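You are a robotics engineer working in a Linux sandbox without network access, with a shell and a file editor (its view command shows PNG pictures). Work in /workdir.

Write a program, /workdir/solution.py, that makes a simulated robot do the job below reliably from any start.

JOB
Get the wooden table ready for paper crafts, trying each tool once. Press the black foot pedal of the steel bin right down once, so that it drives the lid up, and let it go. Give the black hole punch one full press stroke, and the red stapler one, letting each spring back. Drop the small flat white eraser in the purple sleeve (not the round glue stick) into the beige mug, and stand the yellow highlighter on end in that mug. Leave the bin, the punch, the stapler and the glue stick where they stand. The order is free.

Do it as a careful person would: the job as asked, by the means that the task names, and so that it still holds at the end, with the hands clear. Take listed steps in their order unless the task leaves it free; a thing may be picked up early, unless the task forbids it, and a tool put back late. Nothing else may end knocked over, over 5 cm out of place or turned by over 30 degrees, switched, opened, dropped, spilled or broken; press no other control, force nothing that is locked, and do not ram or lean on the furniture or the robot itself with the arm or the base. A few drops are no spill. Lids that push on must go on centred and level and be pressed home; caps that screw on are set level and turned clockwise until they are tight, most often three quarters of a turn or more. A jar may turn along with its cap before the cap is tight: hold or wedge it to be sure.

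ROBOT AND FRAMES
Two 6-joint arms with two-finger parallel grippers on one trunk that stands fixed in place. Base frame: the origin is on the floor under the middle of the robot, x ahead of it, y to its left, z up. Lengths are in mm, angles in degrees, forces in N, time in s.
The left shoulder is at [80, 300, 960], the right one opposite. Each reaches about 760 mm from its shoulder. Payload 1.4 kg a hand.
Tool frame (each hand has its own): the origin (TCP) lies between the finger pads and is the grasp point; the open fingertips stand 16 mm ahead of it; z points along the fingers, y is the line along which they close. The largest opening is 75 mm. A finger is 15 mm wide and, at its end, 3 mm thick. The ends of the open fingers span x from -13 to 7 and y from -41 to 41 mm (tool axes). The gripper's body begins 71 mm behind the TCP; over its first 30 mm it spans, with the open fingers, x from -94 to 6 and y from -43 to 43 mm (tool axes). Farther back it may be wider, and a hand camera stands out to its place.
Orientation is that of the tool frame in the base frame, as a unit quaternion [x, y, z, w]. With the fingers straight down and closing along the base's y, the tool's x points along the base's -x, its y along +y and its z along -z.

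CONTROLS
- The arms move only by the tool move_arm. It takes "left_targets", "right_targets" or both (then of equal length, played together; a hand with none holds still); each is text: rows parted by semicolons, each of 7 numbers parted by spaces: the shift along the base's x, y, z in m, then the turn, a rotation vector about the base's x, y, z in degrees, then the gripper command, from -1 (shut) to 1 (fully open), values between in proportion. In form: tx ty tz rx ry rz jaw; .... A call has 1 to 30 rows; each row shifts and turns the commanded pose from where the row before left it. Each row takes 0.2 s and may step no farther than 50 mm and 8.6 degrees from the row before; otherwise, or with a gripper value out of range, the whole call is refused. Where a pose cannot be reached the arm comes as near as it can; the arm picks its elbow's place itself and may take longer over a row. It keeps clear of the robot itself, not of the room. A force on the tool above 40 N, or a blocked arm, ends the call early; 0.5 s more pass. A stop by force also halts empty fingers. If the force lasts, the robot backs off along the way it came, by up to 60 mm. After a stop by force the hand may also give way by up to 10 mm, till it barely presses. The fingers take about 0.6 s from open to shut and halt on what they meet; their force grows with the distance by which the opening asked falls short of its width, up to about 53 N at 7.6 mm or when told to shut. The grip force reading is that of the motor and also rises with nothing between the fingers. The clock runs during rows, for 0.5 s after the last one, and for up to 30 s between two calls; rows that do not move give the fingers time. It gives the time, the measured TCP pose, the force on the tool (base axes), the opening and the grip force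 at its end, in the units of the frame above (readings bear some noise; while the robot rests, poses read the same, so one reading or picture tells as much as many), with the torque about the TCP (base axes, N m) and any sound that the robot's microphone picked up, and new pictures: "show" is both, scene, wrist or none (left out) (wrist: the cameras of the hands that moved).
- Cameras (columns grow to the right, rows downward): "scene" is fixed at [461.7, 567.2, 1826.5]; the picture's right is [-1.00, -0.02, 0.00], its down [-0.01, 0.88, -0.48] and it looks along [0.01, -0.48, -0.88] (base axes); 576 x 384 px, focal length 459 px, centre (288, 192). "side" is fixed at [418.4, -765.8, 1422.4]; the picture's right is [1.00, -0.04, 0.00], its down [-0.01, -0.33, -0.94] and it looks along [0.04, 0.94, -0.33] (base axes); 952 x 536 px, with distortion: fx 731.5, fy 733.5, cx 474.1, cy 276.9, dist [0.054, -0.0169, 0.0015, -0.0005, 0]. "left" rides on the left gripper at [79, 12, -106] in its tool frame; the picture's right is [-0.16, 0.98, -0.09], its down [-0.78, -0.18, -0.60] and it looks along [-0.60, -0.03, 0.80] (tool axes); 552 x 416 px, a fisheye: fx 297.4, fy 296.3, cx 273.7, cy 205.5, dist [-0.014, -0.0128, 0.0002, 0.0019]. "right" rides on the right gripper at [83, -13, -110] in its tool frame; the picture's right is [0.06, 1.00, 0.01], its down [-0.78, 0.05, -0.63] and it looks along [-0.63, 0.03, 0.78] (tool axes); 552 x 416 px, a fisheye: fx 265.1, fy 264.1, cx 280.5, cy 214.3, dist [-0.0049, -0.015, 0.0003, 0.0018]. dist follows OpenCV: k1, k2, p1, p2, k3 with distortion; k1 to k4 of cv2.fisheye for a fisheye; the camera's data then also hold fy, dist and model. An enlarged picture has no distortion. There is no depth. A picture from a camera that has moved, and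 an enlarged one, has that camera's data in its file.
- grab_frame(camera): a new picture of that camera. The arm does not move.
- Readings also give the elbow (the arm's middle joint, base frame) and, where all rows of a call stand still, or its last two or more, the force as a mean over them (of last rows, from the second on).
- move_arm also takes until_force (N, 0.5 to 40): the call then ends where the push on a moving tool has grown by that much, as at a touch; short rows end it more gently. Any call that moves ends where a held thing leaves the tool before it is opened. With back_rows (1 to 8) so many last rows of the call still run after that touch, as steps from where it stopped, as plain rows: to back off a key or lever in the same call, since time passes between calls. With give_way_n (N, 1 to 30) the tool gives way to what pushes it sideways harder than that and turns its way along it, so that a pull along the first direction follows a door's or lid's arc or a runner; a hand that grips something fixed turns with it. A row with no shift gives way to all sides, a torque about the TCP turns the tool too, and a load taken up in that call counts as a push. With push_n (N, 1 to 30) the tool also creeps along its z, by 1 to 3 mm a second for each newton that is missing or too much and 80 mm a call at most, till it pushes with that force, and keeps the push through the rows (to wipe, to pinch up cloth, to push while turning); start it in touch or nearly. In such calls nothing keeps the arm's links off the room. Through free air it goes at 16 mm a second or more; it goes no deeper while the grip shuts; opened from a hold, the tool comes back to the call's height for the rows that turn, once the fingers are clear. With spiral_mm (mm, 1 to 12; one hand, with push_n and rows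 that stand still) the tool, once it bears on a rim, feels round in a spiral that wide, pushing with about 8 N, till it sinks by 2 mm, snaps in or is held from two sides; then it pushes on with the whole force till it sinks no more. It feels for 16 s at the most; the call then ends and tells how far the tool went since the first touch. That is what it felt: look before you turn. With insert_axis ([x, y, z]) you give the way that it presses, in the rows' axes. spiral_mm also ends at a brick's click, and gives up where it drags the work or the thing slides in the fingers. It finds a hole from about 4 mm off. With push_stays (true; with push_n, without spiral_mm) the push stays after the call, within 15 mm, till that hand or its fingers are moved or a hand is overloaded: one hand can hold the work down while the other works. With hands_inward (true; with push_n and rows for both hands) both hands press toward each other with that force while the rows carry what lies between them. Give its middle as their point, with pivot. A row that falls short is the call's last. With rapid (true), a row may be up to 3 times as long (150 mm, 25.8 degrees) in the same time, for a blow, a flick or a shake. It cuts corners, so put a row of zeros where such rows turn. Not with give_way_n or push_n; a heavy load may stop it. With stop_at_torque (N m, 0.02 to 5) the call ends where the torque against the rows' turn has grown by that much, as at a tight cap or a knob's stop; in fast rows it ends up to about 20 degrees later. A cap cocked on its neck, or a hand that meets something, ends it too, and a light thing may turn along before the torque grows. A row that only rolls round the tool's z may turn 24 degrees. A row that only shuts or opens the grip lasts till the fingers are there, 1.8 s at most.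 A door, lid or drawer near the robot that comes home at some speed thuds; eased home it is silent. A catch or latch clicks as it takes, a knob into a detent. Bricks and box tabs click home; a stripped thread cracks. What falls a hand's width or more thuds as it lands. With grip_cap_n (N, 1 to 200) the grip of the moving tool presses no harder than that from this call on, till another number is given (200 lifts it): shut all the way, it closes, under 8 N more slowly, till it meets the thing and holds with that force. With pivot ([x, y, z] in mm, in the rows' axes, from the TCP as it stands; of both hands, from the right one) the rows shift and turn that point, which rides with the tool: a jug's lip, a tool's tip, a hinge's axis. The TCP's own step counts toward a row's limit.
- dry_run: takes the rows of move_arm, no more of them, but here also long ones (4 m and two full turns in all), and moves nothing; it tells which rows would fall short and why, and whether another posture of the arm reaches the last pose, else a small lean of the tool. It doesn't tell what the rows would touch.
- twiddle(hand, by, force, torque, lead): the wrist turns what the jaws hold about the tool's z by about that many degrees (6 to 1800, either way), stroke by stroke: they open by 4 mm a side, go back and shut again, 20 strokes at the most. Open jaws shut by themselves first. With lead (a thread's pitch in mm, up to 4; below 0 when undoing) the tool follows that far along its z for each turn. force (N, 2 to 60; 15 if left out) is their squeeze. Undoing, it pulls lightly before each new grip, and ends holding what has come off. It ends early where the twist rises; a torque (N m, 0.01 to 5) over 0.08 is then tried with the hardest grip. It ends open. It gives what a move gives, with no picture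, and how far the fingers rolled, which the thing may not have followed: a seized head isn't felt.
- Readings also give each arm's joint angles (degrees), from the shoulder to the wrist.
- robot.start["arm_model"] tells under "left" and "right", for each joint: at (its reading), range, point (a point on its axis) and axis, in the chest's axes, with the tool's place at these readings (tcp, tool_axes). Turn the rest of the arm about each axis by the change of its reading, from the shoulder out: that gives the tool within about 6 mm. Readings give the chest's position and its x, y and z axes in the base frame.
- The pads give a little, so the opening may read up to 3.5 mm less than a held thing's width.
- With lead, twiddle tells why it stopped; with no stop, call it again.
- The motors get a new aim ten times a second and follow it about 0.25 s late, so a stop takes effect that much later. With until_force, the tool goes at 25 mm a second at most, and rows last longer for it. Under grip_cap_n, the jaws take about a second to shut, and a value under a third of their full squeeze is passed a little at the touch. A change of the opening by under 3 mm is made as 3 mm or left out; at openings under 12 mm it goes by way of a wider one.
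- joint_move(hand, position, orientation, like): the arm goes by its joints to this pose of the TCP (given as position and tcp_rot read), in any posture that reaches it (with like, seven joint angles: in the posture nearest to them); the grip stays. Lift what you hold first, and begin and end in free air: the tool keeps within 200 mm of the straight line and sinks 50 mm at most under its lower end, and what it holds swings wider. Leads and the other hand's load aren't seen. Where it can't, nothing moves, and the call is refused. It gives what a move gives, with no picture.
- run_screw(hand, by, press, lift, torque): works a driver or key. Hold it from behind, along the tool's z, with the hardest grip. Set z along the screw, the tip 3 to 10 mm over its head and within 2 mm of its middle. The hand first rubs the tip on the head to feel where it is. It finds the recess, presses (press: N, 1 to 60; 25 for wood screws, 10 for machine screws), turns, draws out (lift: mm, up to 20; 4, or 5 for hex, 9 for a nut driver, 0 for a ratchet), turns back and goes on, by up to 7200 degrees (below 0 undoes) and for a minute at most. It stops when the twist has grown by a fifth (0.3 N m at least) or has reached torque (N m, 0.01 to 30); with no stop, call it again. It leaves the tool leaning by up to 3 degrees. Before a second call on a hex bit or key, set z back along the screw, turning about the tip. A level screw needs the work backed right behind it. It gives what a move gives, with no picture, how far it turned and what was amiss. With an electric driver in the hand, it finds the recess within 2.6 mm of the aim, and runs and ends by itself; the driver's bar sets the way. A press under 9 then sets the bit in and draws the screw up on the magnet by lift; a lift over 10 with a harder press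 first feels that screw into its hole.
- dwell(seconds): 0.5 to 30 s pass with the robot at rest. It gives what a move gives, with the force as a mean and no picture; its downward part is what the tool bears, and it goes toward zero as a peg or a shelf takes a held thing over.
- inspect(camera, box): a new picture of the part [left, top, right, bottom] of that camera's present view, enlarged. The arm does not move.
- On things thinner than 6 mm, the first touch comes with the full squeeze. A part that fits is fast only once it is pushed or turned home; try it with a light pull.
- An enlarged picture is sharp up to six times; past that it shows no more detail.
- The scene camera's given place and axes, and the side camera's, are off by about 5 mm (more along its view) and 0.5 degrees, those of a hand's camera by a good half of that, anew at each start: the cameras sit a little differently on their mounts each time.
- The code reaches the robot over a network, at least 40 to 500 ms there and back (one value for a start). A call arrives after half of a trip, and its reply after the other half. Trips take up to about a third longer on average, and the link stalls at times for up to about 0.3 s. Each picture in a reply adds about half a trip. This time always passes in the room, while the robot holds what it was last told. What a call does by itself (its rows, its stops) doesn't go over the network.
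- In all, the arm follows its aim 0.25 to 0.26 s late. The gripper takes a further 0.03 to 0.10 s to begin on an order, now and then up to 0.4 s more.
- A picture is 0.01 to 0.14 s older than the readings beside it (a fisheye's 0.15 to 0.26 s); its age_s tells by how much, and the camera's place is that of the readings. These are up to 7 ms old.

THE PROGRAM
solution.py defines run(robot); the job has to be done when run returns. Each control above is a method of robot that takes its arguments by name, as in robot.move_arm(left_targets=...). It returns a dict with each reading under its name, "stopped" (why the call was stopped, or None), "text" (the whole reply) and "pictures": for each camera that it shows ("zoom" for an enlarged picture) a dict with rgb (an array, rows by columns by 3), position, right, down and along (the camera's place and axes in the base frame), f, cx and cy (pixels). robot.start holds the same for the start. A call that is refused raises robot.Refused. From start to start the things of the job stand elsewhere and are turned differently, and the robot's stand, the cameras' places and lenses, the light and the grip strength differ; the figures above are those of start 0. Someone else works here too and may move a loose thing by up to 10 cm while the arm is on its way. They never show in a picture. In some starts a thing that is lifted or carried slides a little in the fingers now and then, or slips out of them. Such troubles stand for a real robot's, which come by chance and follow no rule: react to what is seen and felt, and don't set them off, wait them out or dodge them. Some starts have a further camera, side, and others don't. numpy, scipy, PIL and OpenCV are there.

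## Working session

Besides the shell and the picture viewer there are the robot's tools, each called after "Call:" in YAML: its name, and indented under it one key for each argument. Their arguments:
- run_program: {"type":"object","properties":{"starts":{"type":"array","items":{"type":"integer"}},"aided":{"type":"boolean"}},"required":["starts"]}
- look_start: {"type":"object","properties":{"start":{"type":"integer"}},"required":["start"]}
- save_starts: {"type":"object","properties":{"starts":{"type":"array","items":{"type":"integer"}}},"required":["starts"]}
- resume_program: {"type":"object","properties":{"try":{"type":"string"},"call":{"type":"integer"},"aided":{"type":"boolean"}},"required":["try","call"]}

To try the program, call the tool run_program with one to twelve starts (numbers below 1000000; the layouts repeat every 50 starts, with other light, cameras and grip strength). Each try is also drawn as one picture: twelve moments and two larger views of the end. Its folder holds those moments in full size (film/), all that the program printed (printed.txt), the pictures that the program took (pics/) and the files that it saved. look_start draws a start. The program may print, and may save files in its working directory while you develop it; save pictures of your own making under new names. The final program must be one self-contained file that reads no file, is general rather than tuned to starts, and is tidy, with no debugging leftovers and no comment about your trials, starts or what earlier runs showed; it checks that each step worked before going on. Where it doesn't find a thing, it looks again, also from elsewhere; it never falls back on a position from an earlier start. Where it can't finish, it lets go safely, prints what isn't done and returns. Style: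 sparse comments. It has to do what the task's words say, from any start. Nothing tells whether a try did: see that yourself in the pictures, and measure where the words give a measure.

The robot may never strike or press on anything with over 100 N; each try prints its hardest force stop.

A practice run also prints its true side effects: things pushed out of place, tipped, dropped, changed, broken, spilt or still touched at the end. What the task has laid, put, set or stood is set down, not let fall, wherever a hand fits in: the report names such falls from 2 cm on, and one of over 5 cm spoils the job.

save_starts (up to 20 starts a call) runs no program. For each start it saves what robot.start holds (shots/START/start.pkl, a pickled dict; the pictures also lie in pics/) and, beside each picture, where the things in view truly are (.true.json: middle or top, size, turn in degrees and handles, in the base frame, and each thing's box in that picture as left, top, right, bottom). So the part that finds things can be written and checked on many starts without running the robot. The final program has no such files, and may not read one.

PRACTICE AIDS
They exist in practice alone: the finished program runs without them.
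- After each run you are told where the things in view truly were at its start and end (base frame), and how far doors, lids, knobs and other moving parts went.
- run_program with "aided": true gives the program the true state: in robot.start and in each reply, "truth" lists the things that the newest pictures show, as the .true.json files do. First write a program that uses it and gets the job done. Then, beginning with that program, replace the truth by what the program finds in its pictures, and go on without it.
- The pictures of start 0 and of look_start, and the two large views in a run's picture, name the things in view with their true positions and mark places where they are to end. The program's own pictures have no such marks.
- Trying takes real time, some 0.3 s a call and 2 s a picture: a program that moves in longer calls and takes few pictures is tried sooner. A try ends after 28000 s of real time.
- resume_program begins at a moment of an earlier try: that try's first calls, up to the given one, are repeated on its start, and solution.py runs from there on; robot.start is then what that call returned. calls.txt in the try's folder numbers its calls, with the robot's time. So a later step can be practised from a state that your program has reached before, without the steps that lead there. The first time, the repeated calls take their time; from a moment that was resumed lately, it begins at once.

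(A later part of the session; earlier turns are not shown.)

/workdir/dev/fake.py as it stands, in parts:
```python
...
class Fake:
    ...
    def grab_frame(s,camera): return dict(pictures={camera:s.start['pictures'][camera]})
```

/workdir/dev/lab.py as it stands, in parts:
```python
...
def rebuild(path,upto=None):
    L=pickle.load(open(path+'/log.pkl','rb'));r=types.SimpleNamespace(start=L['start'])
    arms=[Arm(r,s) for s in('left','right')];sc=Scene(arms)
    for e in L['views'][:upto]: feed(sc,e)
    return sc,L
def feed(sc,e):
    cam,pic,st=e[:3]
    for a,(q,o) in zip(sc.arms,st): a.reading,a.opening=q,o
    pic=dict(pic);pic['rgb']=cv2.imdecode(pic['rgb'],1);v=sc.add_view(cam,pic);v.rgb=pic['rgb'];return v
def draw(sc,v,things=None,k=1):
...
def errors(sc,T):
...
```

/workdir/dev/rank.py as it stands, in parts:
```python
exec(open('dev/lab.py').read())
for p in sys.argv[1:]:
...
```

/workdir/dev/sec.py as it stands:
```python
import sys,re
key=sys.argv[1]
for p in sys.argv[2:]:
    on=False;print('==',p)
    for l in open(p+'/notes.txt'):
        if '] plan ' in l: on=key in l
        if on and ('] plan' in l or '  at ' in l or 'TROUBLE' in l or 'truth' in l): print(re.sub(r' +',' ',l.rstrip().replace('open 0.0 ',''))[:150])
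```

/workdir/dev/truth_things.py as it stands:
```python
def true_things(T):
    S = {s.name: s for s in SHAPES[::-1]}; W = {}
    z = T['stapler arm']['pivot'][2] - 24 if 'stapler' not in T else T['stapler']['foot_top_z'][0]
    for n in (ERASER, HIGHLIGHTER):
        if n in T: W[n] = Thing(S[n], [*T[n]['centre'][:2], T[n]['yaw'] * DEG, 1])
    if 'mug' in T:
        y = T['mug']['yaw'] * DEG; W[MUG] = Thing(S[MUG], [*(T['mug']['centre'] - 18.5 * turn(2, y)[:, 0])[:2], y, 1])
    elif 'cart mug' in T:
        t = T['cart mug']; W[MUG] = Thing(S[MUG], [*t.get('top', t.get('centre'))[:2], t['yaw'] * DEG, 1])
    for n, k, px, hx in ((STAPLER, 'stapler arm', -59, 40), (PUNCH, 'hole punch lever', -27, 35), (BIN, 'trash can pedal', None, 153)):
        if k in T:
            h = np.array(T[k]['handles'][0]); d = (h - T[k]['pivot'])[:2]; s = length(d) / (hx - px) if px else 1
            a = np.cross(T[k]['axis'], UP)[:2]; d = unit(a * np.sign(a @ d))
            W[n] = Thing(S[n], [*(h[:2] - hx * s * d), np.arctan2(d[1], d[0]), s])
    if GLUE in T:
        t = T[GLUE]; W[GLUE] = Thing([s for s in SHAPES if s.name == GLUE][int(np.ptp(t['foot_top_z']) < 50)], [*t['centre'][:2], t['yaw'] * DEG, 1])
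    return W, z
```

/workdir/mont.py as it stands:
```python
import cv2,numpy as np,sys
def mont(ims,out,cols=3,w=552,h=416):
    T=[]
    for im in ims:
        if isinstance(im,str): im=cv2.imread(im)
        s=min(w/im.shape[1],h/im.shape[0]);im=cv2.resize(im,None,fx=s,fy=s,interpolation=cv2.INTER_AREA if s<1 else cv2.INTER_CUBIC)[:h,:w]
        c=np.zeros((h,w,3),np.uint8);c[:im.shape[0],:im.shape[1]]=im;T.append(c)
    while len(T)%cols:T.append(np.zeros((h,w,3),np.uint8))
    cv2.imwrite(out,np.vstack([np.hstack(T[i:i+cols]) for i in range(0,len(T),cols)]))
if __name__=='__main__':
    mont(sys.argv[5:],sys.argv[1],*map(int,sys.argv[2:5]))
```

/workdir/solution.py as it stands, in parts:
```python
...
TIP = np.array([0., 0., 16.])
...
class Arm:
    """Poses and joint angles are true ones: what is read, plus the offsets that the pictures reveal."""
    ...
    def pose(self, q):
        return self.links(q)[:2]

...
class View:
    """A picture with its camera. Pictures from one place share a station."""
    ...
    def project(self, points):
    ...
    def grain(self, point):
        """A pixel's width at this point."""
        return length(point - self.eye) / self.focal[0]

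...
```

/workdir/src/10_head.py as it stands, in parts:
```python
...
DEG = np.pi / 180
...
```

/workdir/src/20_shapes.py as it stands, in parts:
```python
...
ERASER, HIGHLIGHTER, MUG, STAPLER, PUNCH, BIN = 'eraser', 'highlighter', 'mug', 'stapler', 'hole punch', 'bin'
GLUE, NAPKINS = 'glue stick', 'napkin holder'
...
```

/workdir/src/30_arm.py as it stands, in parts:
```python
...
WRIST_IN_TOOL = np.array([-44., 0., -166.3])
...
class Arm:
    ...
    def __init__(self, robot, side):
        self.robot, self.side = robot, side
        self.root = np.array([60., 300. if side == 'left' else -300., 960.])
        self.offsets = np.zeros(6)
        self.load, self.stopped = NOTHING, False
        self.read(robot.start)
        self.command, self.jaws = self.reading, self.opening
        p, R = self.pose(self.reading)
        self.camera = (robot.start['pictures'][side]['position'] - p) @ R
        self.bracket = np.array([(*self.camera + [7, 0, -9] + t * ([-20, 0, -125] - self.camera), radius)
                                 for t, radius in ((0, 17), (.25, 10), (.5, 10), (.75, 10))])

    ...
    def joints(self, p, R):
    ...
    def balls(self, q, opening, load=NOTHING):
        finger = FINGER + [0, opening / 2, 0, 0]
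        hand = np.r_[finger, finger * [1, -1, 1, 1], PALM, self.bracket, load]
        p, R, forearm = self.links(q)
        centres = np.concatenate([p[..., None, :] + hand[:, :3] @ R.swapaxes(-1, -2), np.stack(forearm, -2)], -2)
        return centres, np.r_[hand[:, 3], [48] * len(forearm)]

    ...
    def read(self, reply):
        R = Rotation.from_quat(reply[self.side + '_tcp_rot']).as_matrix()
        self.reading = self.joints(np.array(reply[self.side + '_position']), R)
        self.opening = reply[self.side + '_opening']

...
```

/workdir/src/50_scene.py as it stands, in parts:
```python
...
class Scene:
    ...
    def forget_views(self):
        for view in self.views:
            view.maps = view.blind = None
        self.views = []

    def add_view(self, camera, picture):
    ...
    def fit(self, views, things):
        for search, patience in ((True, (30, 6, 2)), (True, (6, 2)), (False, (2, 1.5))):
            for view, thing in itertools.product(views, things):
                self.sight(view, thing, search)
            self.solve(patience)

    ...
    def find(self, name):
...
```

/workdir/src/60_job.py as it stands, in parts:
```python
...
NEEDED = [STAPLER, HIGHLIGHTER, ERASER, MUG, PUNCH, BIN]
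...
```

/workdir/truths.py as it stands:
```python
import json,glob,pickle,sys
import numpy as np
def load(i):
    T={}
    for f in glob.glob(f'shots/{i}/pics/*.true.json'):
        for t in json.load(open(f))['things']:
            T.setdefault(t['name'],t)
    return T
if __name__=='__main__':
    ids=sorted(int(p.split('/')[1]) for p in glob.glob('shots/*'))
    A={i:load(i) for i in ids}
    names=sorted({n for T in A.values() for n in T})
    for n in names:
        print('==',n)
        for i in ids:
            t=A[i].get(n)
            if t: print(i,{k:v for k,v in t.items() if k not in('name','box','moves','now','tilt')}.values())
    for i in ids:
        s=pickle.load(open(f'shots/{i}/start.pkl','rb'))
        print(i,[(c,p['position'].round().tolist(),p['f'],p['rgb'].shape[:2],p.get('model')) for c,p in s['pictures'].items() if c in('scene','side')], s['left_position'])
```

Call:
run_program:
  starts: [0,1,3,4,5,6,7,14]
  aided: true

```text
start 0: the program ran to its end; ended at 238 s after 167 calls; force stops 0; side effects: none; picture: runs/011_start0/film.png
truly, at the start (base frame, mm): trash can pedal middle [644.0, -54.0, 939.0], turned to -0.0 degrees (shut 0.0, open 6.0); hole punch lever middle [677.0, 106.0, 954.0], turned to -0.0 degrees (shut 0.0, open 16.0); stapler arm middle [541.0, 18.0, 943.0], turned to -0.0 degrees (shut 0.0, open 9.0); eraser middle [484.0, 173.0, 906.0], turned -16.0 degrees; cart mug top [611.0, 245.0, 905.0], turned -121.0 degrees; highlighter middle [487.0, 368.0, 909.0], turned -131.0 degrees; mug middle [601.0, 229.0, 950.0], turned -121.0 degrees; stapler middle [541.0, 19.0, 917.0], turned -103.0 degrees; hole punch middle [683.0, 98.0, 918.0], turned -144.0 degrees
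truly, at the end (base frame, mm): trash can pedal middle [644.0, -54.0, 939.0], turned to -0.0 degrees (shut 0.0, open 6.0); hole punch lever middle [677.0, 106.0, 954.0], turned to -0.0 degrees (shut 0.0, open 16.0); stapler arm middle [541.0, 18.0, 943.0], turned to -0.0 degrees (shut 0.0, open 9.0); eraser middle [617.0, 245.0, 911.0], turned -19.0 degrees; cart mug top [611.0, 245.0, 905.0], turned -121.0 degrees; highlighter middle [614.0, 253.0, 960.0], turned 69.0 degrees; mug middle [601.0, 229.0, 950.0], turned -121.0 degrees; stapler middle [541.0, 19.0, 917.0], turned -103.0 degrees
truly, parts that move: trash can pedal turns from 0 (shut) to 6 (open) degrees: -0 at the start, -0 to 6.5 on the way, -0 at the end; hole punch lever turns from 0 (shut) to 16 (open) degrees: -0 at the start, -0 to 16 on the way, -0 at the end; stapler arm turns from 0 (shut) to 9 (open) degrees: -0 at the start, -0 to 9 on the way, -0 at the end; trash can lid turns from 0 (shut) to 94 (open) degrees: -0 at the start, -0 to 36.2 on the way, -0 at the end
the left arm stopped in row 6 (left hand): the held thing left the tool; the commanded pose is now the measured one
Done.

start 1: the program ran to its end; ended at 251 s after 128 calls; force stops 0; side effects: none; picture: runs/011_start1/film.png
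truly, at the start (base frame, mm): trash can pedal middle [714.0, -323.0, 949.0], turned to -0.0 degrees (shut 0.0, open 6.0); hole punch lever middle [757.0, 21.0, 967.0], turned to -0.0 degrees (shut 0.0, open 16.0); stapler arm middle [617.0, -59.0, 951.0], turned to -0.0 degrees (shut 0.0, open 9.0); eraser middle [549.0, 62.0, 916.0], turned -104.0 degrees; cart mug top [693.0, 140.0, 915.0], turned 71.0 degrees; highlighter middle [594.0, 293.0, 918.0], turned -141.0 degrees; stapler middle [616.0, -58.0, 926.0], turned -64.0 degrees; mug middle [699.0, 157.0, 960.0], turned 71.0 degrees
truly, at the end (base frame, mm): trash can pedal middle [714.0, -323.0, 949.0], turned to -0.0 degrees (shut 0.0, open 6.0); hole punch lever middle [757.0, 21.0, 967.0], turned to -0.0 degrees (shut 0.0, open 16.0); stapler arm middle [617.0, -59.0, 951.0], turned to -0.0 degrees (shut 0.0, open 9.0); eraser middle [672.0, 138.0, 944.0], turned 2.0 degrees; cart mug top [693.0, 140.0, 915.0], turned 70.0 degrees; highlighter middle [711.0, 137.0, 976.0], turned -11.0 degrees; stapler middle [616.0, -58.0, 926.0], turned -64.0 degrees; mug middle [699.0, 157.0, 960.0], turned 70.0 degrees
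truly, parts that move: trash can pedal turns from 0 (shut) to 6 (open) degrees: -0 at the start, -0 to 6.5 on the way, -0 at the end; hole punch lever turns from 0 (shut) to 16 (open) degrees: -0 at the start, -0 to 10.8 on the way, -0 at the end; stapler arm turns from 0 (shut) to 9 (open) degrees: -0 at the start, -0 to 9 on the way, -0 at the end; trash can lid turns from 0 (shut) to 94 (open) degrees: -0 at the start, -0 to 9.1 on the way, -0 at the end
Done.

start 3: the program ran to its end; ended at 210 s after 142 calls; force stops 0; side effects: none; picture: runs/011_start3/film.png
truly, at the start (base frame, mm): trash can pedal middle [626.0, -131.0, 930.0], turned to -0.0 degrees (shut 0.0, open 6.0); hole punch lever middle [712.0, 115.0, 944.0], turned to -0.0 degrees (shut 0.0, open 16.0); stapler arm middle [571.0, 41.0, 930.0], turned to -0.0 degrees (shut 0.0, open 9.0); eraser middle [507.0, 141.0, 896.0], turned -117.0 degrees; cart mug top [594.0, 285.0, 896.0], turned -47.0 degrees; highlighter middle [539.0, 432.0, 899.0], turned 63.0 degrees; mug middle [606.0, 272.0, 941.0], turned -47.0 degrees; stapler middle [571.0, 42.0, 906.0], turned -87.0 degrees; hole punch middle [717.0, 123.0, 908.0], turned -30.0 degrees; trash can middle [775.0, -120.0, 1063.0], turned -85.0 degrees
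truly, at the end (base frame, mm): trash can pedal middle [626.0, -131.0, 930.0], turned to -0.0 degrees (shut 0.0, open 6.0); hole punch lever middle [712.0, 115.0, 944.0], turned to -0.0 degrees (shut 0.0, open 16.0); stapler arm middle [571.0, 41.0, 930.0], turned to -0.0 degrees (shut 0.0, open 9.0); eraser middle [596.0, 291.0, 901.0], turned 156.0 degrees; cart mug top [594.0, 285.0, 896.0], turned -47.0 degrees; highlighter middle [591.0, 286.0, 946.0], turned -117.0 degrees; mug middle [606.0, 272.0, 941.0], turned -47.0 degrees; stapler middle [571.0, 42.0, 906.0], turned -87.0 degrees
truly, parts that move: trash can pedal turns from 0 (shut) to 6 (open) degrees: -0 at the start, -0 to 6.5 on the way, -0 at the end; hole punch lever turns from 0 (shut) to 16 (open) degrees: -0 at the start, -0 to 14.1 on the way, -0 at the end; stapler arm turns from 0 (shut) to 9 (open) degrees: -0 at the start, -0 to 9 on the way, -0 at the end; trash can lid turns from 0 (shut) to 94 (open) degrees: -0 at the start, -0 to 39.5 on the way, -0 at the end
Done.

start 4: the program ran to its end; ended at 250 s after 179 calls; force stops 0; side effects: none; picture: runs/011_start4/film.png
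truly, at the start (base frame, mm): trash can pedal middle [555.0, -235.0, 944.0], turned to -0.0 degrees (shut 0.0, open 6.0); hole punch lever middle [611.0, -107.0, 961.0], turned to -0.0 degrees (shut 0.0, open 16.0); stapler arm middle [444.0, -184.0, 947.0], turned to -0.0 degrees (shut 0.0, open 9.0); eraser middle [396.0, 43.0, 911.0], turned -131.0 degrees; cart mug top [503.0, 38.0, 910.0], turned -50.0 degrees; highlighter middle [592.0, 143.0, 913.0], turned -23.0 degrees; stapler middle [444.0, -183.0, 921.0], turned -111.0 degrees; mug middle [515.0, 24.0, 955.0], turned -50.0 degrees; trash can middle [666.0, -335.0, 1077.0], turned -132.0 degrees; hole punch middle [620.0, -102.0, 923.0], turned -62.0 degrees
truly, at the end (base frame, mm): trash can pedal middle [555.0, -235.0, 944.0], turned to -0.0 degrees (shut 0.0, open 6.0); hole punch lever middle [611.0, -107.0, 961.0], turned to -0.0 degrees (shut 0.0, open 16.0); stapler arm middle [444.0, -184.0, 947.0], turned to -0.0 degrees (shut 0.0, open 9.0); cart mug top [503.0, 38.0, 910.0], turned -50.0 degrees; highlighter middle [502.0, 52.0, 966.0], turned -100.0 degrees; stapler middle [444.0, -183.0, 921.0], turned -111.0 degrees; mug middle [515.0, 24.0, 955.0], turned -50.0 degrees; trash can middle [666.0, -335.0, 1077.0], turned -132.0 degrees; hole punch middle [620.0, -102.0, 923.0], turned -62.0 degrees; trash can lid middle [665.0, -334.0, 1268.0], turned to -0.0 degrees (shut 0.0, open 94.0)
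truly, parts that move: trash can pedal turns from 0 (shut) to 6 (open) degrees: -0 at the start, -0 to 6.5 on the way, -0 at the end; hole punch lever turns from 0 (shut) to 16 (open) degrees: -0 at the start, -0 to 16 on the way, -0 at the end; stapler arm turns from 0 (shut) to 9 (open) degrees: -0 at the start, -0 to 9 on the way, -0 at the end; trash can lid turns from 0 (shut) to 94 (open) degrees: -0 at the start, -0 to 29.2 on the way, -0 at the end
Done.

start 5: the program ran to its end; ended at 233 s after 152 calls; force stops 0; side effects: none; picture: runs/011_start5/film.png
truly, at the start (base frame, mm): trash can pedal middle [557.0, -141.0, 938.0], turned to -0.0 degrees (shut 0.0, open 6.0); hole punch lever middle [630.0, 97.0, 955.0], turned to -0.0 degrees (shut 0.0, open 16.0); stapler arm middle [486.0, 24.0, 940.0], turned to -0.0 degrees (shut 0.0, open 9.0); eraser middle [440.0, 156.0, 905.0], turned -19.0 degrees; cart mug top [533.0, 235.0, 904.0], turned -10.0 degrees; highlighter middle [434.0, 396.0, 908.0], turned 151.0 degrees; mug middle [551.0, 232.0, 949.0], turned -10.0 degrees; stapler middle [487.0, 25.0, 915.0], turned -134.0 degrees; trash can middle [685.0, -220.0, 1072.0], turned -121.0 degrees; hole punch middle [640.0, 96.0, 918.0], turned -94.0 degrees; glue stick middle [730.0, 301.0, 945.0], turned 95.0 degrees
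truly, at the end (base frame, mm): trash can pedal middle [557.0, -141.0, 938.0], turned to -0.0 degrees (shut 0.0, open 6.0); hole punch lever middle [630.0, 97.0, 955.0], turned to -0.0 degrees (shut 0.0, open 16.0); stapler arm middle [486.0, 24.0, 940.0], turned to -0.0 degrees (shut 0.0, open 9.0); eraser middle [546.0, 241.0, 910.0], turned -91.0 degrees; cart mug top [533.0, 235.0, 904.0], turned -10.0 degrees; highlighter middle [524.0, 234.0, 965.0], turned 69.0 degrees; mug middle [551.0, 232.0, 949.0], turned -10.0 degrees; stapler middle [487.0, 25.0, 915.0], turned -134.0 degrees; trash can middle [685.0, -220.0, 1072.0], turned -121.0 degrees; hole punch middle [640.0, 96.0, 918.0], turned -94.0 degrees
truly, parts that move: trash can pedal turns from 0 (shut) to 6 (open) degrees: -0 at the start, -0 to 6.5 on the way, -0 at the end; hole punch lever turns from 0 (shut) to 16 (open) degrees: -0 at the start, -0 to 16 on the way, -0 at the end; stapler arm turns from 0 (shut) to 9 (open) degrees: -0 at the start, -0 to 9 on the way, -0 at the end; trash can lid turns from 0 (shut) to 94 (open) degrees: -0 at the start, -0 to 31.4 on the way, -0 at the end
Done.

start 6: the program ran to its end; ended at 220 s after 162 calls; force stops 0; side effects: none; picture: runs/011_start6/film.png
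truly, at the start (base frame, mm): trash can pedal middle [662.0, -318.0, 932.0], turned to -0.0 degrees (shut 0.0, open 6.0); hole punch lever middle [724.0, 61.0, 950.0], turned to -0.0 degrees (shut 0.0, open 16.0); stapler arm middle [573.0, -10.0, 933.0], turned to -0.0 degrees (shut 0.0, open 9.0); eraser middle [534.0, 152.0, 898.0], turned 156.0 degrees; highlighter middle [550.0, 285.0, 901.0], turned 62.0 degrees; mug middle [655.0, 196.0, 943.0], turned -4.0 degrees; stapler middle [572.0, -9.0, 908.0], turned -52.0 degrees; trash can middle [771.0, -215.0, 1065.0], turned -47.0 degrees; hole punch middle [729.0, 70.0, 911.0], turned -30.0 degrees
truly, at the end (base frame, mm): trash can pedal middle [662.0, -318.0, 932.0], turned to -0.0 degrees (shut 0.0, open 6.0); hole punch lever middle [724.0, 61.0, 950.0], turned to -0.0 degrees (shut 0.0, open 16.0); stapler arm middle [573.0, -10.0, 933.0], turned to -0.0 degrees (shut 0.0, open 9.0); eraser middle [633.0, 194.0, 903.0], turned 169.0 degrees; cart mug top [636.0, 197.0, 898.0], turned -4.0 degrees; highlighter middle [650.0, 217.0, 959.0], turned -6.0 degrees; mug middle [655.0, 196.0, 943.0], turned -4.0 degrees; stapler middle [572.0, -9.0, 908.0], turned -52.0 degrees
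truly, parts that move: trash can pedal turns from 0 (shut) to 6 (open) degrees: -0 at the start, -0 to 6.5 on the way, -0 at the end; hole punch lever turns from 0 (shut) to 16 (open) degrees: -0 at the start, -0 to 16 on the way, -0 at the end; stapler arm turns from 0 (shut) to 9 (open) degrees: -0 at the start, -0 to 9 on the way, -0 at the end; trash can lid turns from 0 (shut) to 94 (open) degrees: -0 at the start, -0 to 31.7 on the way, -0 at the end
the left arm stopped in row 6 (left hand): the held thing left the tool; the commanded pose is now the measured one
Done.

start 7: the program ran to its end; ended at 262 s after 156 calls; force stops 0; side effects: none; picture: runs/011_start7/film.png
truly, at the start (base frame, mm): trash can pedal middle [596.0, -463.0, 946.0], turned to -0.0 degrees (shut 0.0, open 6.0); hole punch lever middle [637.0, -112.0, 964.0], turned to -0.0 degrees (shut 0.0, open 16.0); stapler arm middle [503.0, -194.0, 949.0], turned to -0.0 degrees (shut 0.0, open 9.0); eraser middle [424.0, -17.0, 912.0], turned -34.0 degrees; cart mug top [553.0, 28.0, 912.0], turned 34.0 degrees; highlighter middle [463.0, 241.0, 915.0], turned -85.0 degrees; stapler middle [502.0, -193.0, 923.0], turned -52.0 degrees; mug middle [568.0, 38.0, 957.0], turned 34.0 degrees; hole punch middle [647.0, -111.0, 925.0], turned -81.0 degrees; trash can middle [709.0, -364.0, 1079.0], turned -49.0 degrees
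truly, at the end (base frame, mm): trash can pedal middle [596.0, -463.0, 946.0], turned to -0.0 degrees (shut 0.0, open 6.0); hole punch lever middle [637.0, -112.0, 964.0], turned to -0.0 degrees (shut 0.0, open 16.0); stapler arm middle [503.0, -194.0, 949.0], turned to -0.0 degrees (shut 0.0, open 9.0); eraser middle [567.0, 39.0, 944.0], turned 68.0 degrees; cart mug top [553.0, 28.0, 912.0], turned 34.0 degrees; highlighter middle [554.0, 23.0, 963.0], turned -164.0 degrees; stapler middle [502.0, -193.0, 923.0], turned -52.0 degrees; mug middle [568.0, 38.0, 957.0], turned 34.0 degrees; trash can middle [709.0, -364.0, 1079.0], turned -49.0 degrees; hole punch middle [647.0, -111.0, 925.0], turned -81.0 degrees
truly, parts that move: trash can pedal turns from 0 (shut) to 6 (open) degrees: -0 at the start, -0 to 6.5 on the way, -0 at the end; hole punch lever turns from 0 (shut) to 16 (open) degrees: -0 at the start, -0 to 16 on the way, -0 at the end; stapler arm turns from 0 (shut) to 9 (open) degrees: -0 at the start, -0 to 9 on the way, -0 at the end; trash can lid turns from 0 (shut) to 94 (open) degrees: -0 at the start, -0 to 37.8 on the way, -0 at the end
Done.

start 14: the program ran to its end; ended at 272 s after 165 calls; force stops 0; side effects: none; picture: runs/011_start14/film.png
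truly, at the start (base frame, mm): trash can pedal middle [664.0, -172.0, 933.0], turned to -0.0 degrees (shut 0.0, open 6.0); hole punch lever middle [701.0, 5.0, 948.0], turned to -0.0 degrees (shut 0.0, open 16.0); stapler arm middle [542.0, -48.0, 934.0], turned to -0.0 degrees (shut 0.0, open 9.0); eraser middle [510.0, 134.0, 900.0], turned 121.0 degrees; cart mug top [635.0, 139.0, 899.0], turned -13.0 degrees; highlighter middle [548.0, 239.0, 902.0], turned -165.0 degrees; mug middle [652.0, 135.0, 944.0], turned -13.0 degrees; stapler middle [541.0, -47.0, 910.0], turned -54.0 degrees; trash can middle [737.0, -303.0, 1066.0], turned -151.0 degrees; hole punch middle [711.0, 4.0, 912.0], turned -95.0 degrees
truly, at the end (base frame, mm): trash can pedal middle [664.0, -172.0, 933.0], turned to -0.0 degrees (shut 0.0, open 6.0); hole punch lever middle [702.0, 5.0, 948.0], turned to -0.0 degrees (shut 0.0, open 16.0); stapler arm middle [542.0, -48.0, 934.0], turned to -0.0 degrees (shut 0.0, open 9.0); eraser middle [640.0, 130.0, 905.0], turned -165.0 degrees; cart mug top [635.0, 139.0, 899.0], turned -13.0 degrees; highlighter middle [626.0, 155.0, 960.0], turned -22.0 degrees; stapler middle [541.0, -47.0, 910.0], turned -54.0 degrees; mug middle [652.0, 135.0, 944.0], turned -13.0 degrees
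truly, parts that move: trash can pedal turns from 0 (shut) to 6 (open) degrees: -0 at the start, -0 to 6.5 on the way, -0 at the end; hole punch lever turns from 0 (shut) to 16 (open) degrees: -0 at the start, -0 to -0 on the way, -0 at the end; stapler arm turns from 0 (shut) to 9 (open) degrees: -0 at the start, -0 to 9 on the way, -0 at the end; trash can lid turns from 0 (shut) to 94 (open) degrees: -0 at the start, -0 to 15.8 on the way, -0 at the end
the hole punch went down by only 10 mm
Done.
```

```bash
cd /workdir; python3 dev/sec.py punch runs/011_start{1,3,14} | sed 's/ rot / r/; s/\[[-0-9., ]*, [-0-9.]*\]//'; grep -hE 'in hand|on floor|GONE|shows.*False' runs/011_start*/notes.txt | tr -s ' '
```

```text
== runs/011_start1
[45|12] plan hole punch right cost 195 tilt 70 bank -63 None True [ 27.1 65.3 35.5 9.1 9. -74.6]
[46|12] at [-1.8 2.6 21.7] r1 lag 1 aimz -8  -0.0 F=0
[47|12] at [ 1.3 -0.3 7. ] r0 lag 0 aimz -7  -0.0 F=0
[49|13] at [ 0.2 -1.4 2.5] r1 lag 1 aimz -12  -0.0 F=0
[50|13] at [ 1.1 0.3 -2.6] r1 lag 7 aimz -48  -0.0 F=4
[51|13] at [ 2.1 -1. -8.1] r0 lag 14 aimz -83  2.4 F=6
[52|13] at [ 4. -0.4 -13.7] r0 lag 20 aimz -116  5.2 F=8
[53|13] at [ 5.8 0.3 -18.4] r0 lag 25 aimz -149  7.7 F=11
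[54|13] at [ 7. 0.6 -22.9] r1 lag 31 aimz -179  10.6 F=14
[55|13] at [ 6.8 0.6 -23.2] r1 lag 31 aimz -179  10.8 F=19
[56|13] at [ 6.6 0.7 -23. ] r1 lag 31 aimz -179  10.6 F=0
[57|13] at [15.8 27. 34.5] r1 lag 1 aimz 7  -0.0 F=0
== runs/011_start3
[48|12] plan hole punch left cost 77 tilt 55 bank 12 None True [-18.5 55.1 41.1 28.7 0.9 14.4]
[49|12] at [ 2.3 -0.8 18.5] r0 lag 0 aimz -5  -0.0 F=0
[50|12] at [-1.4 1. 10.2] r1 lag 1 aimz -7  -0.0 F=0
[51|12] at [-0.1 2. 4.2] r0 lag 0 aimz -1  -0.0 F=0
[52|12] at [-0.7 1.9 4.2] r1 lag 1 aimz -1  -0.0 F=0
[53|12] at [-0.6 -0.5 4.2] r1 lag 1 aimz -1  -0.0 F=0
[56|14] at [-1. 2.7 2.6] r2 lag 2 aimz -6  -0.0 F=0
[57|14] at [ 1.6 -2.2 1.3] r1 lag 6 aimz -36  -0.0 F=4
[58|14] at [-0.7 -1.5 -3.2] r1 lag 10 aimz -57  1.8 F=6
[59|14] at [-1. -0.1 -7.9] r1 lag 15 aimz -80  5.0 F=8
[60|14] at [ -1.4 -1.7 -12.2] r1 lag 20 aimz -102  6.8 F=11
[61|14] at [ -0.3 -1.8 -15.9] r2 lag 24 aimz -124  9.1 F=14
[62|14] at [ 1.4 -3.5 -19.1] r2 lag 29 aimz -143  10.8 F=16
[63|14] at [ 11.7 -2. -21.8] r1 lag 28 aimz -140  14.1 F=22
[64|14] at [ 11.4 -2. -21.5] r1 lag 28 aimz -140  14.0 F=0
[65|14] at [ 4. -26.7 43.2] r1 lag 1 aimz 7  -0.0 F=0
== runs/011_start14
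[51|12] plan hole punch left cost 108 tilt 61 bank 5 None True [-28.7 59.6 34.8 26. 12.9 -1.7]
[52|12] at [-1.4 -1.6 14.8] r1 lag 1 aimz -1  -0.0 F=0
[53|12] at [-1.1 3. 4.6] r0 lag 0 aimz 3  -0.0 F=0
[54|12] at [ 2.5 1.2 -0.9] r0 lag 0 aimz 8  -0.0 F=0
[55|12] at [ 0.8 -1.3 9.9] r0 lag 0 aimz -3  -0.0 F=0
[56|12] at [ 0.2 -1.8 11.5] r1 lag 1 aimz -4  -0.0 F=0
[58|13] at [-3.6 3.5 1.8] r1 lag 1 aimz -9  -0.0 F=0
[59|13] at [ 6.9 -2.6 -8.2] r3 lag 4 aimz -31  -0.0 F=4
[62|13] at [27.6 -7.8 40.3] r1 lag 1 aimz 7  -0.0 F=6
[62|13] TROUBLE the hole punch went down by only 10 mm
[63|13] at [28.8 -7.5 38. ] r1 lag 1 aimz 9  -0.0 F=0
[64|13] at [28.8 -7.4 38. ] r1 lag 1 aimz 9  -0.0 F=0
[67|16] plan hole punch left cost 115 tilt 61 bank 5 None True [-28.6 59.5 35. 25.8 12.7 -1.6]
[68|16] at [-0.1 -2.3 14.9] r1 lag 1 aimz -1  -0.0 F=0
[69|16] at [-0.8 0.7 5.6] r0 lag 0 aimz 1  -0.0 F=0
[71|17] at [-2.9 2.8 1.5] r1 lag 1 aimz -3  -0.0 F=0
[72|17] at [ 10.4 -1. -19.6] r4 lag 3 aimz -20  -0.0 F=4
[75|17] at [27.1 -6.8 38.9] r1 lag 1 aimz 8  -0.0 F=6
[100|25] in hand eraser [ 0. 0. 10.7] -20 -> [8.4 0. 5.6] -54 true [ 2.3 -3. 14.4]
[106|29] in hand eraser [8.4 0. 5.6] -54 -> [11. 0. 7.] -56 true [ 5.1 -2.3 14.3]
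[114|31] on floor [-12.4 7.4 160. ] true [ 6.5 -0.9 342. ] eye [-122.5 -3.4 428.4]
[148|44] in hand highlighter [36.4 0. 30.1] 30 -> [36.5 0. 36.6] 33 true [35.6 -0.5 34.2]
[154|48] in hand highlighter [36.5 0. 36.6] 33 -> [33.9 0. 32.8] 34 true [36.2 -0. 35.2]
[92|23] in hand eraser [ 0. 0. 14.] 20 -> [-1.8 0. 13.8] 28 true [-1.6 -2.4 14.1]
[101|26] on floor [-15.5 2.3 90. ] true [-20.7 -1.6 2. ] eye [-121. 7.1 310.2]
[117|33] in hand highlighter [36.4 0. 30.1] 30 -> [35.6 0. 31. ] 32 true [37.5 -1.1 29.6]
[110|27] in hand eraser [ 0. 0. 12.] -20 -> [-1.3 0. 11.9] -14 true [-5.2 -5.1 9.1]
[118|29] on floor [ 6.4 -8.8 200. ] true [ 6. -9.2 195. ] eye [-51.6 55.5 276. ]
[154|42] in hand highlighter [39.5 0. 23.1] 20 -> [39.5 0. 23.1] 20 true [40.1 0.5 20.2]
[98|24] in hand eraser [ 0. 0. 12.4] 0 -> [-3.2 0. 15. ] 12 true [-0.5 -3.1 17.6]
[104|28] in hand eraser [-3.2 0. 15. ] 12 -> [-6.3 0. 14. ] 24 true [-0.2 -2.5 16.9]
[112|30] on floor [ 0.9 5.7 160. ] true [ 2.6 5.5 156. ] eye [-77.5 -12.3 286.8]
[128|37] in hand highlighter [39.5 0. 26.1] 20 -> [39.5 0. 26.1] 20 true [41.7 1.2 28.8]
[96|24] in hand eraser [ 0. 0. 11.2] 0 -> [-0.9 0. 18.6] -38 true [-5.3 -0. 12.6]
[102|28] in hand eraser [-0.9 0. 18.6] -38 -> [13.4 0. 4.7] -70 true [-7.5 0.3 15.4]
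[108|32] in hand eraser [13.4 0. 4.7] -70 -> [13.4 0. 4.7] -70 true [-6.2 0.1 16.1]
[116|34] on floor [ 8.2 13. 160. ] true [ 7.9 11.8 157. ] eye [-43.7 25. 287.7]
[154|48] in hand highlighter [39.5 0. 23.1] 20 -> [45.6 0. 28.3] 23 true [38.9 0.1 23.5]
[160|52] in hand highlighter [45.6 0. 28.3] 23 -> [36.3 0. 28.9] 24 true [37.7 -0.3 24.8]
[166|56] in hand highlighter [36.3 0. 28.9] 24 -> [37. 0. 27.9] 23 true [39.1 2.8 24.8]
[101|25] in hand eraser [ 0. 0. 12.2] -30 -> [-14.9 0. 18. ] -32 true [ 2.2 -1.2 11.9]
[107|29] in hand eraser [-14.9 0. 18. ] -32 -> [-12.2 0. 21.2] -34 true [ 0.8 -2.3 11.2]
[115|31] on floor [ 11.7 7.6 270. ] true [ 11.2 5.8 265. ] eye [-36. 4.9 296.4]
[139|41] in hand highlighter [36.4 0. 30.1] 30 -> [35.6 0. 30.4] 34 true [41.9 0.1 32.3]
[97|23] in hand eraser [ 0. 0. 10.7] -40 -> [ 0.3 0. 10.7] -42 true [ 1.6 -2.5 11.4]
[105|25] on floor [ -3.2 -4.8 170. ] true [ -3.5 -3.3 169. ] eye [-39.4 58.9 282.9]
[143|38] in hand highlighter [36.4 0. 30.1] 30 -> [33.9 0. 32.8] 34 true [36.8 -2.8 35.2]
[149|42] in hand highlighter [33.9 0. 32.8] 34 -> [33.9 0. 32.8] 34 true [37.3 -0.6 34.7]
[98|25] in hand eraser [ 0. 0. 12.] -20 -> [12.7 0. 7.6] -44 true [ 3.9 -1.1 15.6]
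[104|29] in hand eraser [12.7 0. 7.6] -44 -> [16.2 0. -2. ] -68 true [ 3.4 -1.3 16.2]
[110|33] in hand eraser [16.2 0. -2. ] -68 -> [17.6 0. 1.5] -72 true [ 5.5 -0.4 14.6]
[120|37] on floor [ 2.2 18.2 120. ] true [14.3 11.3 68. ] eye [-121. 50.7 419.5]
[137|44] in hand highlighter [36.4 0. 31.2] 30 -> [36.4 0. 37.8] 33 true [36.6 -0.4 34.7]
[143|48] in hand highlighter [36.4 0. 37.8] 33 -> [36.4 0. 37.8] 33 true [36.3 -0.9 34.8]
```

```bash
cd /workdir; sed -n '55,60p' runs/011_start14/calls.txt; cat > dev/exp_head.py <<'EOF'
np.set_printoptions(precision=1, suppress=True, linewidth=190)
def setup(robot, side):
    robot.start.setdefault('pictures', {}).update(robot.grab_frame(camera=side)['pictures'])
    return Arm(robot, side)
def zoom(robot, cam, point, radius, name, marks=()):
    whole = View(robot.grab_frame(camera=cam)['pictures'][cam], None)
    size, pixel = np.array([whole.width, whole.height]), whole.project(point)
    half = np.minimum(radius / whole.grain(point) * size / whole.height, size / 2)
    c = np.clip(pixel, half, size - half)
    pic = robot.inspect(camera=cam, box=np.r_[c - half, c + half].astype(int).tolist())['pictures']['zoom']
    im = pic['rgb'][..., ::-1].copy(); v = View(pic, None)
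    for m in marks: cv2.circle(im, tuple(v.project(m).round().astype(int).tolist()), 2, (0, 255, 0), -1)
    cv2.imwrite(name + '.png', im)
EOF
cat > dev/exp1.py <<'EOF'
def run(robot):
    arm = setup(robot, 'left'); p, R = arm.pose(arm.reading)
    T = {t['name']: t for t in robot.grab_frame(camera='scene')['truth']}
    print(p, p + R @ TIP, T['hole punch lever'], T.get('hole punch'))
    for cam in ('scene', 'side', 'left'):
        zoom(robot, cam, p, 70, 'z_' + cam, [p, p + R @ TIP, np.array(T['hole punch lever']['handles'][0])])
EOF
cat src/*.py dev/exp_head.py dev/exp1.py > solution.py
```

```text
55 94.2 s move_arm
56 95.2 s move_arm
57 95.5 s grab_frame
58 97.0 s move_arm
59 98.5 s move_arm
60 100.0 s move_arm
```

Call:
resume_program:
  try: "011_start14"
  call: 58
  aided: true

```text
start 14: the program ran to its end; ended at 100 s after 8 calls; force stops 0; side effects: the hand isn't clear of hole punch lever; picture: runs/012_start14/film.png
truly, at the start (base frame, mm): trash can pedal middle [664.0, -172.0, 933.0], turned to -0.0 degrees (shut 0.0, open 6.0); hole punch lever middle [701.0, 5.0, 948.0], turned to -0.0 degrees (shut 0.0, open 16.0); stapler arm middle [542.0, -48.0, 934.0], turned to -0.0 degrees (shut 0.0, open 9.0); eraser middle [510.0, 134.0, 900.0], turned 121.0 degrees; cart mug top [635.0, 139.0, 899.0], turned -13.0 degrees; highlighter middle [548.0, 239.0, 902.0], turned -165.0 degrees; mug middle [652.0, 135.0, 944.0], turned -13.0 degrees; stapler middle [541.0, -47.0, 910.0], turned -54.0 degrees; trash can middle [737.0, -303.0, 1066.0], turned -151.0 degrees; hole punch middle [711.0, 4.0, 912.0], turned -95.0 degrees
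truly, at the end (base frame, mm): trash can pedal middle [664.0, -172.0, 933.0], turned to -0.0 degrees (shut 0.0, open 6.0); hole punch lever middle [701.0, 5.0, 948.0], turned to -0.0 degrees (shut 0.0, open 16.0); stapler arm middle [542.0, -48.0, 934.0], turned to -0.0 degrees (shut 0.0, open 9.0); eraser middle [510.0, 134.0, 900.0], turned 121.0 degrees; cart mug top [635.0, 139.0, 899.0], turned -13.0 degrees; highlighter middle [548.0, 239.0, 902.0], turned -165.0 degrees; hole punch middle [711.0, 4.0, 912.0], turned -95.0 degrees; mug middle [652.0, 135.0, 944.0], turned -13.0 degrees; stapler middle [541.0, -47.0, 910.0], turned -54.0 degrees; glue stick middle [849.0, 161.0, 941.0], turned 105.0 degrees; trash can middle [737.0, -303.0, 1066.0], turned -151.0 degrees; stack of napkins middle [973.0, -43.0, 989.0], turned 29.0 degrees; napkin holder middle [973.0, -43.0, 969.0], turned 29.0 degrees; trash can lid middle [737.0, -303.0, 1257.0], turned to -0.0 degrees (shut 0.0, open 94.0)
truly, parts that move: trash can pedal turns from 0 (shut) to 6 (open) degrees: -0 at the start, -0 to 6.5 on the way, -0 at the end; hole punch lever turns from 0 (shut) to 16 (open) degrees: -0 at the start, -0 to -0 on the way, -0 at the end; stapler arm turns from 0 (shut) to 9 (open) degrees: -0 at the start, -0 to -0 on the way, -0 at the end; trash can lid turns from 0 (shut) to 94 (open) degrees: -0 at the start, -0 to 15.8 on the way, -0 at the end
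[668.7   8.  970.8] [682.    4.6 962.6] {'name': 'hole punch lever', 'centre': [701.0, 5.0, 948.0], 'handles': [[677.0, 7.0, 961.0]], 'moves': 'turns', 'axis': [-0.08, -1.0, 0.0], 'pivot': [738.0, 2.0, 926.0], 'now': -0.0, 'shut_open': [0.0, 16.0]} {'name': 'hole punch', 'centre': [711.0, 4.0, 912.0], 'size': [108.0, 98.0, 36.0], 'yaw': -95.0, 'tilt': 0, 'foot_top_z': [894.0, 930.0]}
```

```bash
cd /workdir; python3 mont.py view/a.png 3 540 400 runs/012_start14/z_{scene,side,left}.png; ls view/a*
```

```text
view/a.png
```

View /workdir/view/a.png

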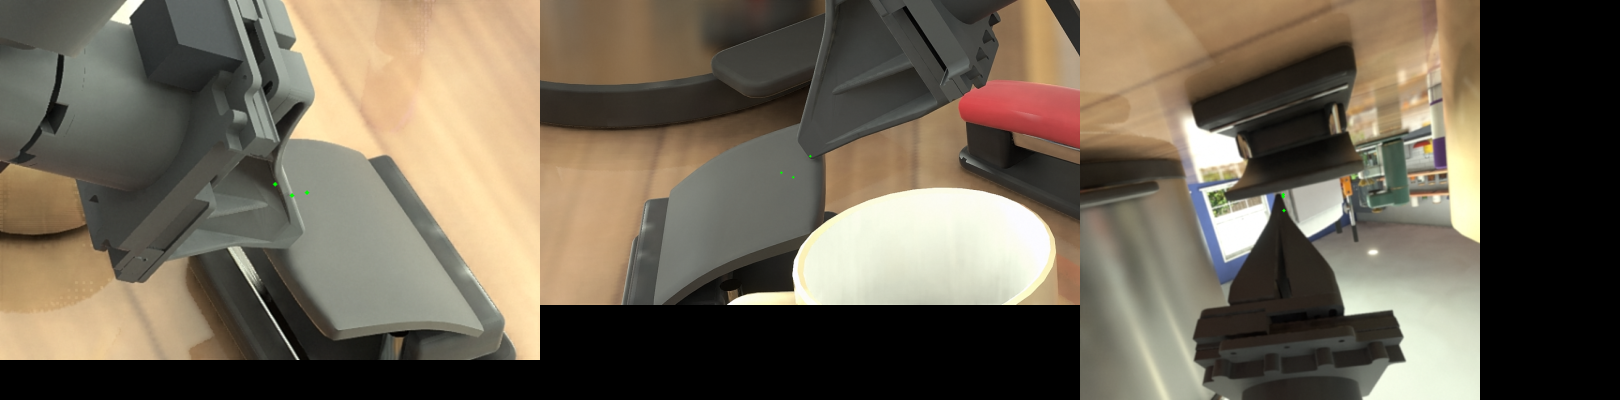

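```bash
cd /workdir; ls runs/012_start14/pics; cat >> dev/lab.py <<'EOF'
def replay(path,upto):
    sc,L=rebuild(path,0);V=L['views'];n=max(i for i,v in enumerate(V) if not v[5])+1
    for e in V[:n]: feed(sc,e)
    for k in NEEDED+[GLUE,NAPKINS]: sc.find(k)
    sc.fit(sc.views,sc.things.values())
    for e in V[n:upto]:
        if e[4]==0: sc.forget_views()
        for k in list(sc.things):
            if k not in e[5]: del sc.things[k]
        for k in e[5]:
            if k not in sc.things: sc.find(k)
        v=feed(sc,e);sc.fit([v],sc.things.values())
    return sc,L
EOF
cat > /tmp/t.py <<'EOF'
exec(open('dev/lab.py').read())
import json
sc,L=replay('runs/011_start14',12);print(errors(sc,L['views'][11][3]),sc.things[PUNCH].place.tolist())
arm=sc.arms[0];print('mount',sc.state[sc.mount_columns['left']][:3],np.sqrt(np.diag(sc.covariance))[sc.mount_columns['left']][:3],'offs',arm.offsets/DEG)
fs=sorted(glob.glob('runs/012_start14/pics/*.json'));P=[dict(json.load(open(f)),rgb=cv2.imread(f[:-4]+'png')[...,::-1].copy(),n=f) for f in fs]
for p in P: p['position']=np.array(p['position'])
h=[p for p in P if 'left' in p['n']][0];v0=[s.view for s in sc.sightings if s.view.arm is arm][0];hv=View(h,None)
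R=hv.axes@v0.mount[1].T;arm.reading=arm.joints(hv.eye-R@v0.mount[0],R);arm.opening=0
p,R=arm.pose(arm.q);print(arm.pose(arm.reading)[0],p)
ims=[]
for cam,pic in zip(('scene','side','left'),[p_ for p_ in P if 'zoom' in p_['n']][:2]+[h]):
    v=sc.add_view(cam,pic);v.rgb=pic['rgb'];sc.fit([v],sc.things.values());v.blind[:]=0;im=draw(sc,v,k=2)
    for m in ([6,0,16],[-6,0,16],[6,0,0]): cv2.circle(im,tuple((v.project(p+R@m)*2+.5).round().astype(int).tolist()),4,(0,0,255),-1)
    cv2.imwrite(f'/tmp/z{cam}.png',im)
print(arm.pose(arm.q)[0],sc.things[PUNCH].place)
EOF
python3 /tmp/t.py;python3 mont.py view/a.png 2 800 500 /tmp/z{scene,side}.png
```

```text
073_left.json
073_left.png
074_scene.json
074_scene.png
075_scene.json
075_scene.png
076_zoom.json
076_zoom.png
077_side.json
077_side.png
078_zoom.json
078_zoom.png
079_left.json
079_left.png
080_zoom.json
080_zoom.png
z+7 stap+1(2,-2,-0) high+0(5,-3,-0) eras+0(3,-1,-1) mug+0(4,-4,-1) hole+1(0,-3,-1) bin+1(-1,-3,-0) glue+1(2,-5,-98) napk+0 [711.8548942357793, 0.869935694145247, 3.050557977794133, 0.9704766959947762]
mount [ 0.1  2.1 -6. ] [1.6 1.8 1.6] offs [-0.2  0.6 -1.2 -2.2  0.5 -1.6]
[668.6   7.8 970.8] [675.2   1.9 979.9]
[672.9  -0.3 980.7] [711.7   1.    3.1   1. ]
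```

View /workdir/view/a.png

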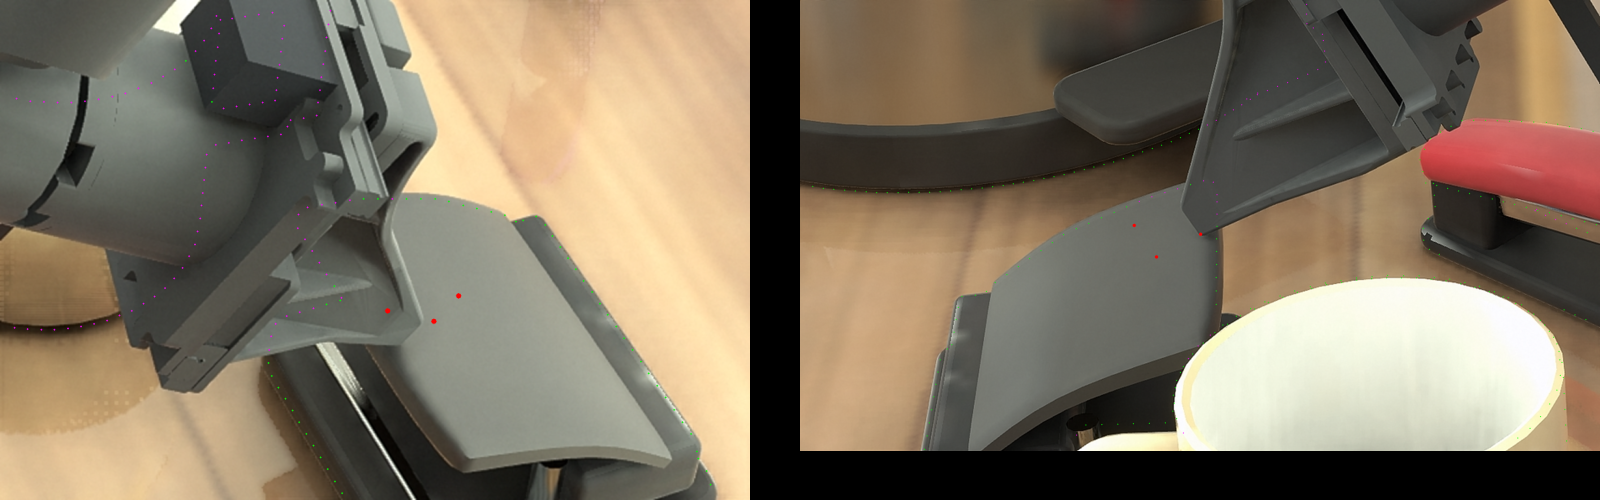

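```bash
cd /workdir; cat >> /tmp/t.py <<'EOF'
def marks(v,pts,k,c,r,name):
    im=cv2.resize(v.rgb[...,::-1],None,fx=k,fy=k,interpolation=cv2.INTER_CUBIC);im=(255*(im/255.)**.6).astype(np.uint8)
    for m in pts: cv2.circle(im,tuple(((v.project(m)+.5)*k).astype(int).tolist()),3,(0,0,255),-1)
    u=((v.project(c)+.5)*k).astype(int);cv2.imwrite(name,im[max(u[1]-r,0):u[1]+r,max(u[0]-int(1.35*r),0):u[0]+int(1.35*r)])
for j,i in enumerate((5,10)):
    e=L['views'][i];v=View(dict(e[1],rgb=cv2.imdecode(e[1]['rgb'],1)),None);v.rgb=cv2.imdecode(e[1]['rgb'],1);pp,RR=arm.pose(e[2][0][0]);o=e[2][0][1]/2;print(e[0],o,(v.eye-pp)@RR)
    marks(v,[pp+RR@[5,s*o,z] for s in(-1,1) for z in (16,0)],4,pp,300,f'/tmp/h{j}.png')
pic=[p_ for p_ in P if '077' in p_['n']][0];v=sc.add_view('side',pic);v.rgb=pic['rgb']
marks(v,list(arm.balls(arm.q,0)[0][30:])+[p+R@arm.camera,p+R@TIP,p+R@WRIST_IN_TOOL],3,p-R[:,2]*150,330,'/tmp/h2.png')
EOF
python3 /tmp/t.py | tail -n 2;python3 mont.py view/a.png 3 540 400 /tmp/h{0,1,2}.png
```

```text
left 37.5 [  84.7    7.7 -108.1]
left 0.0 [  84.8    7.6 -108.2]
```

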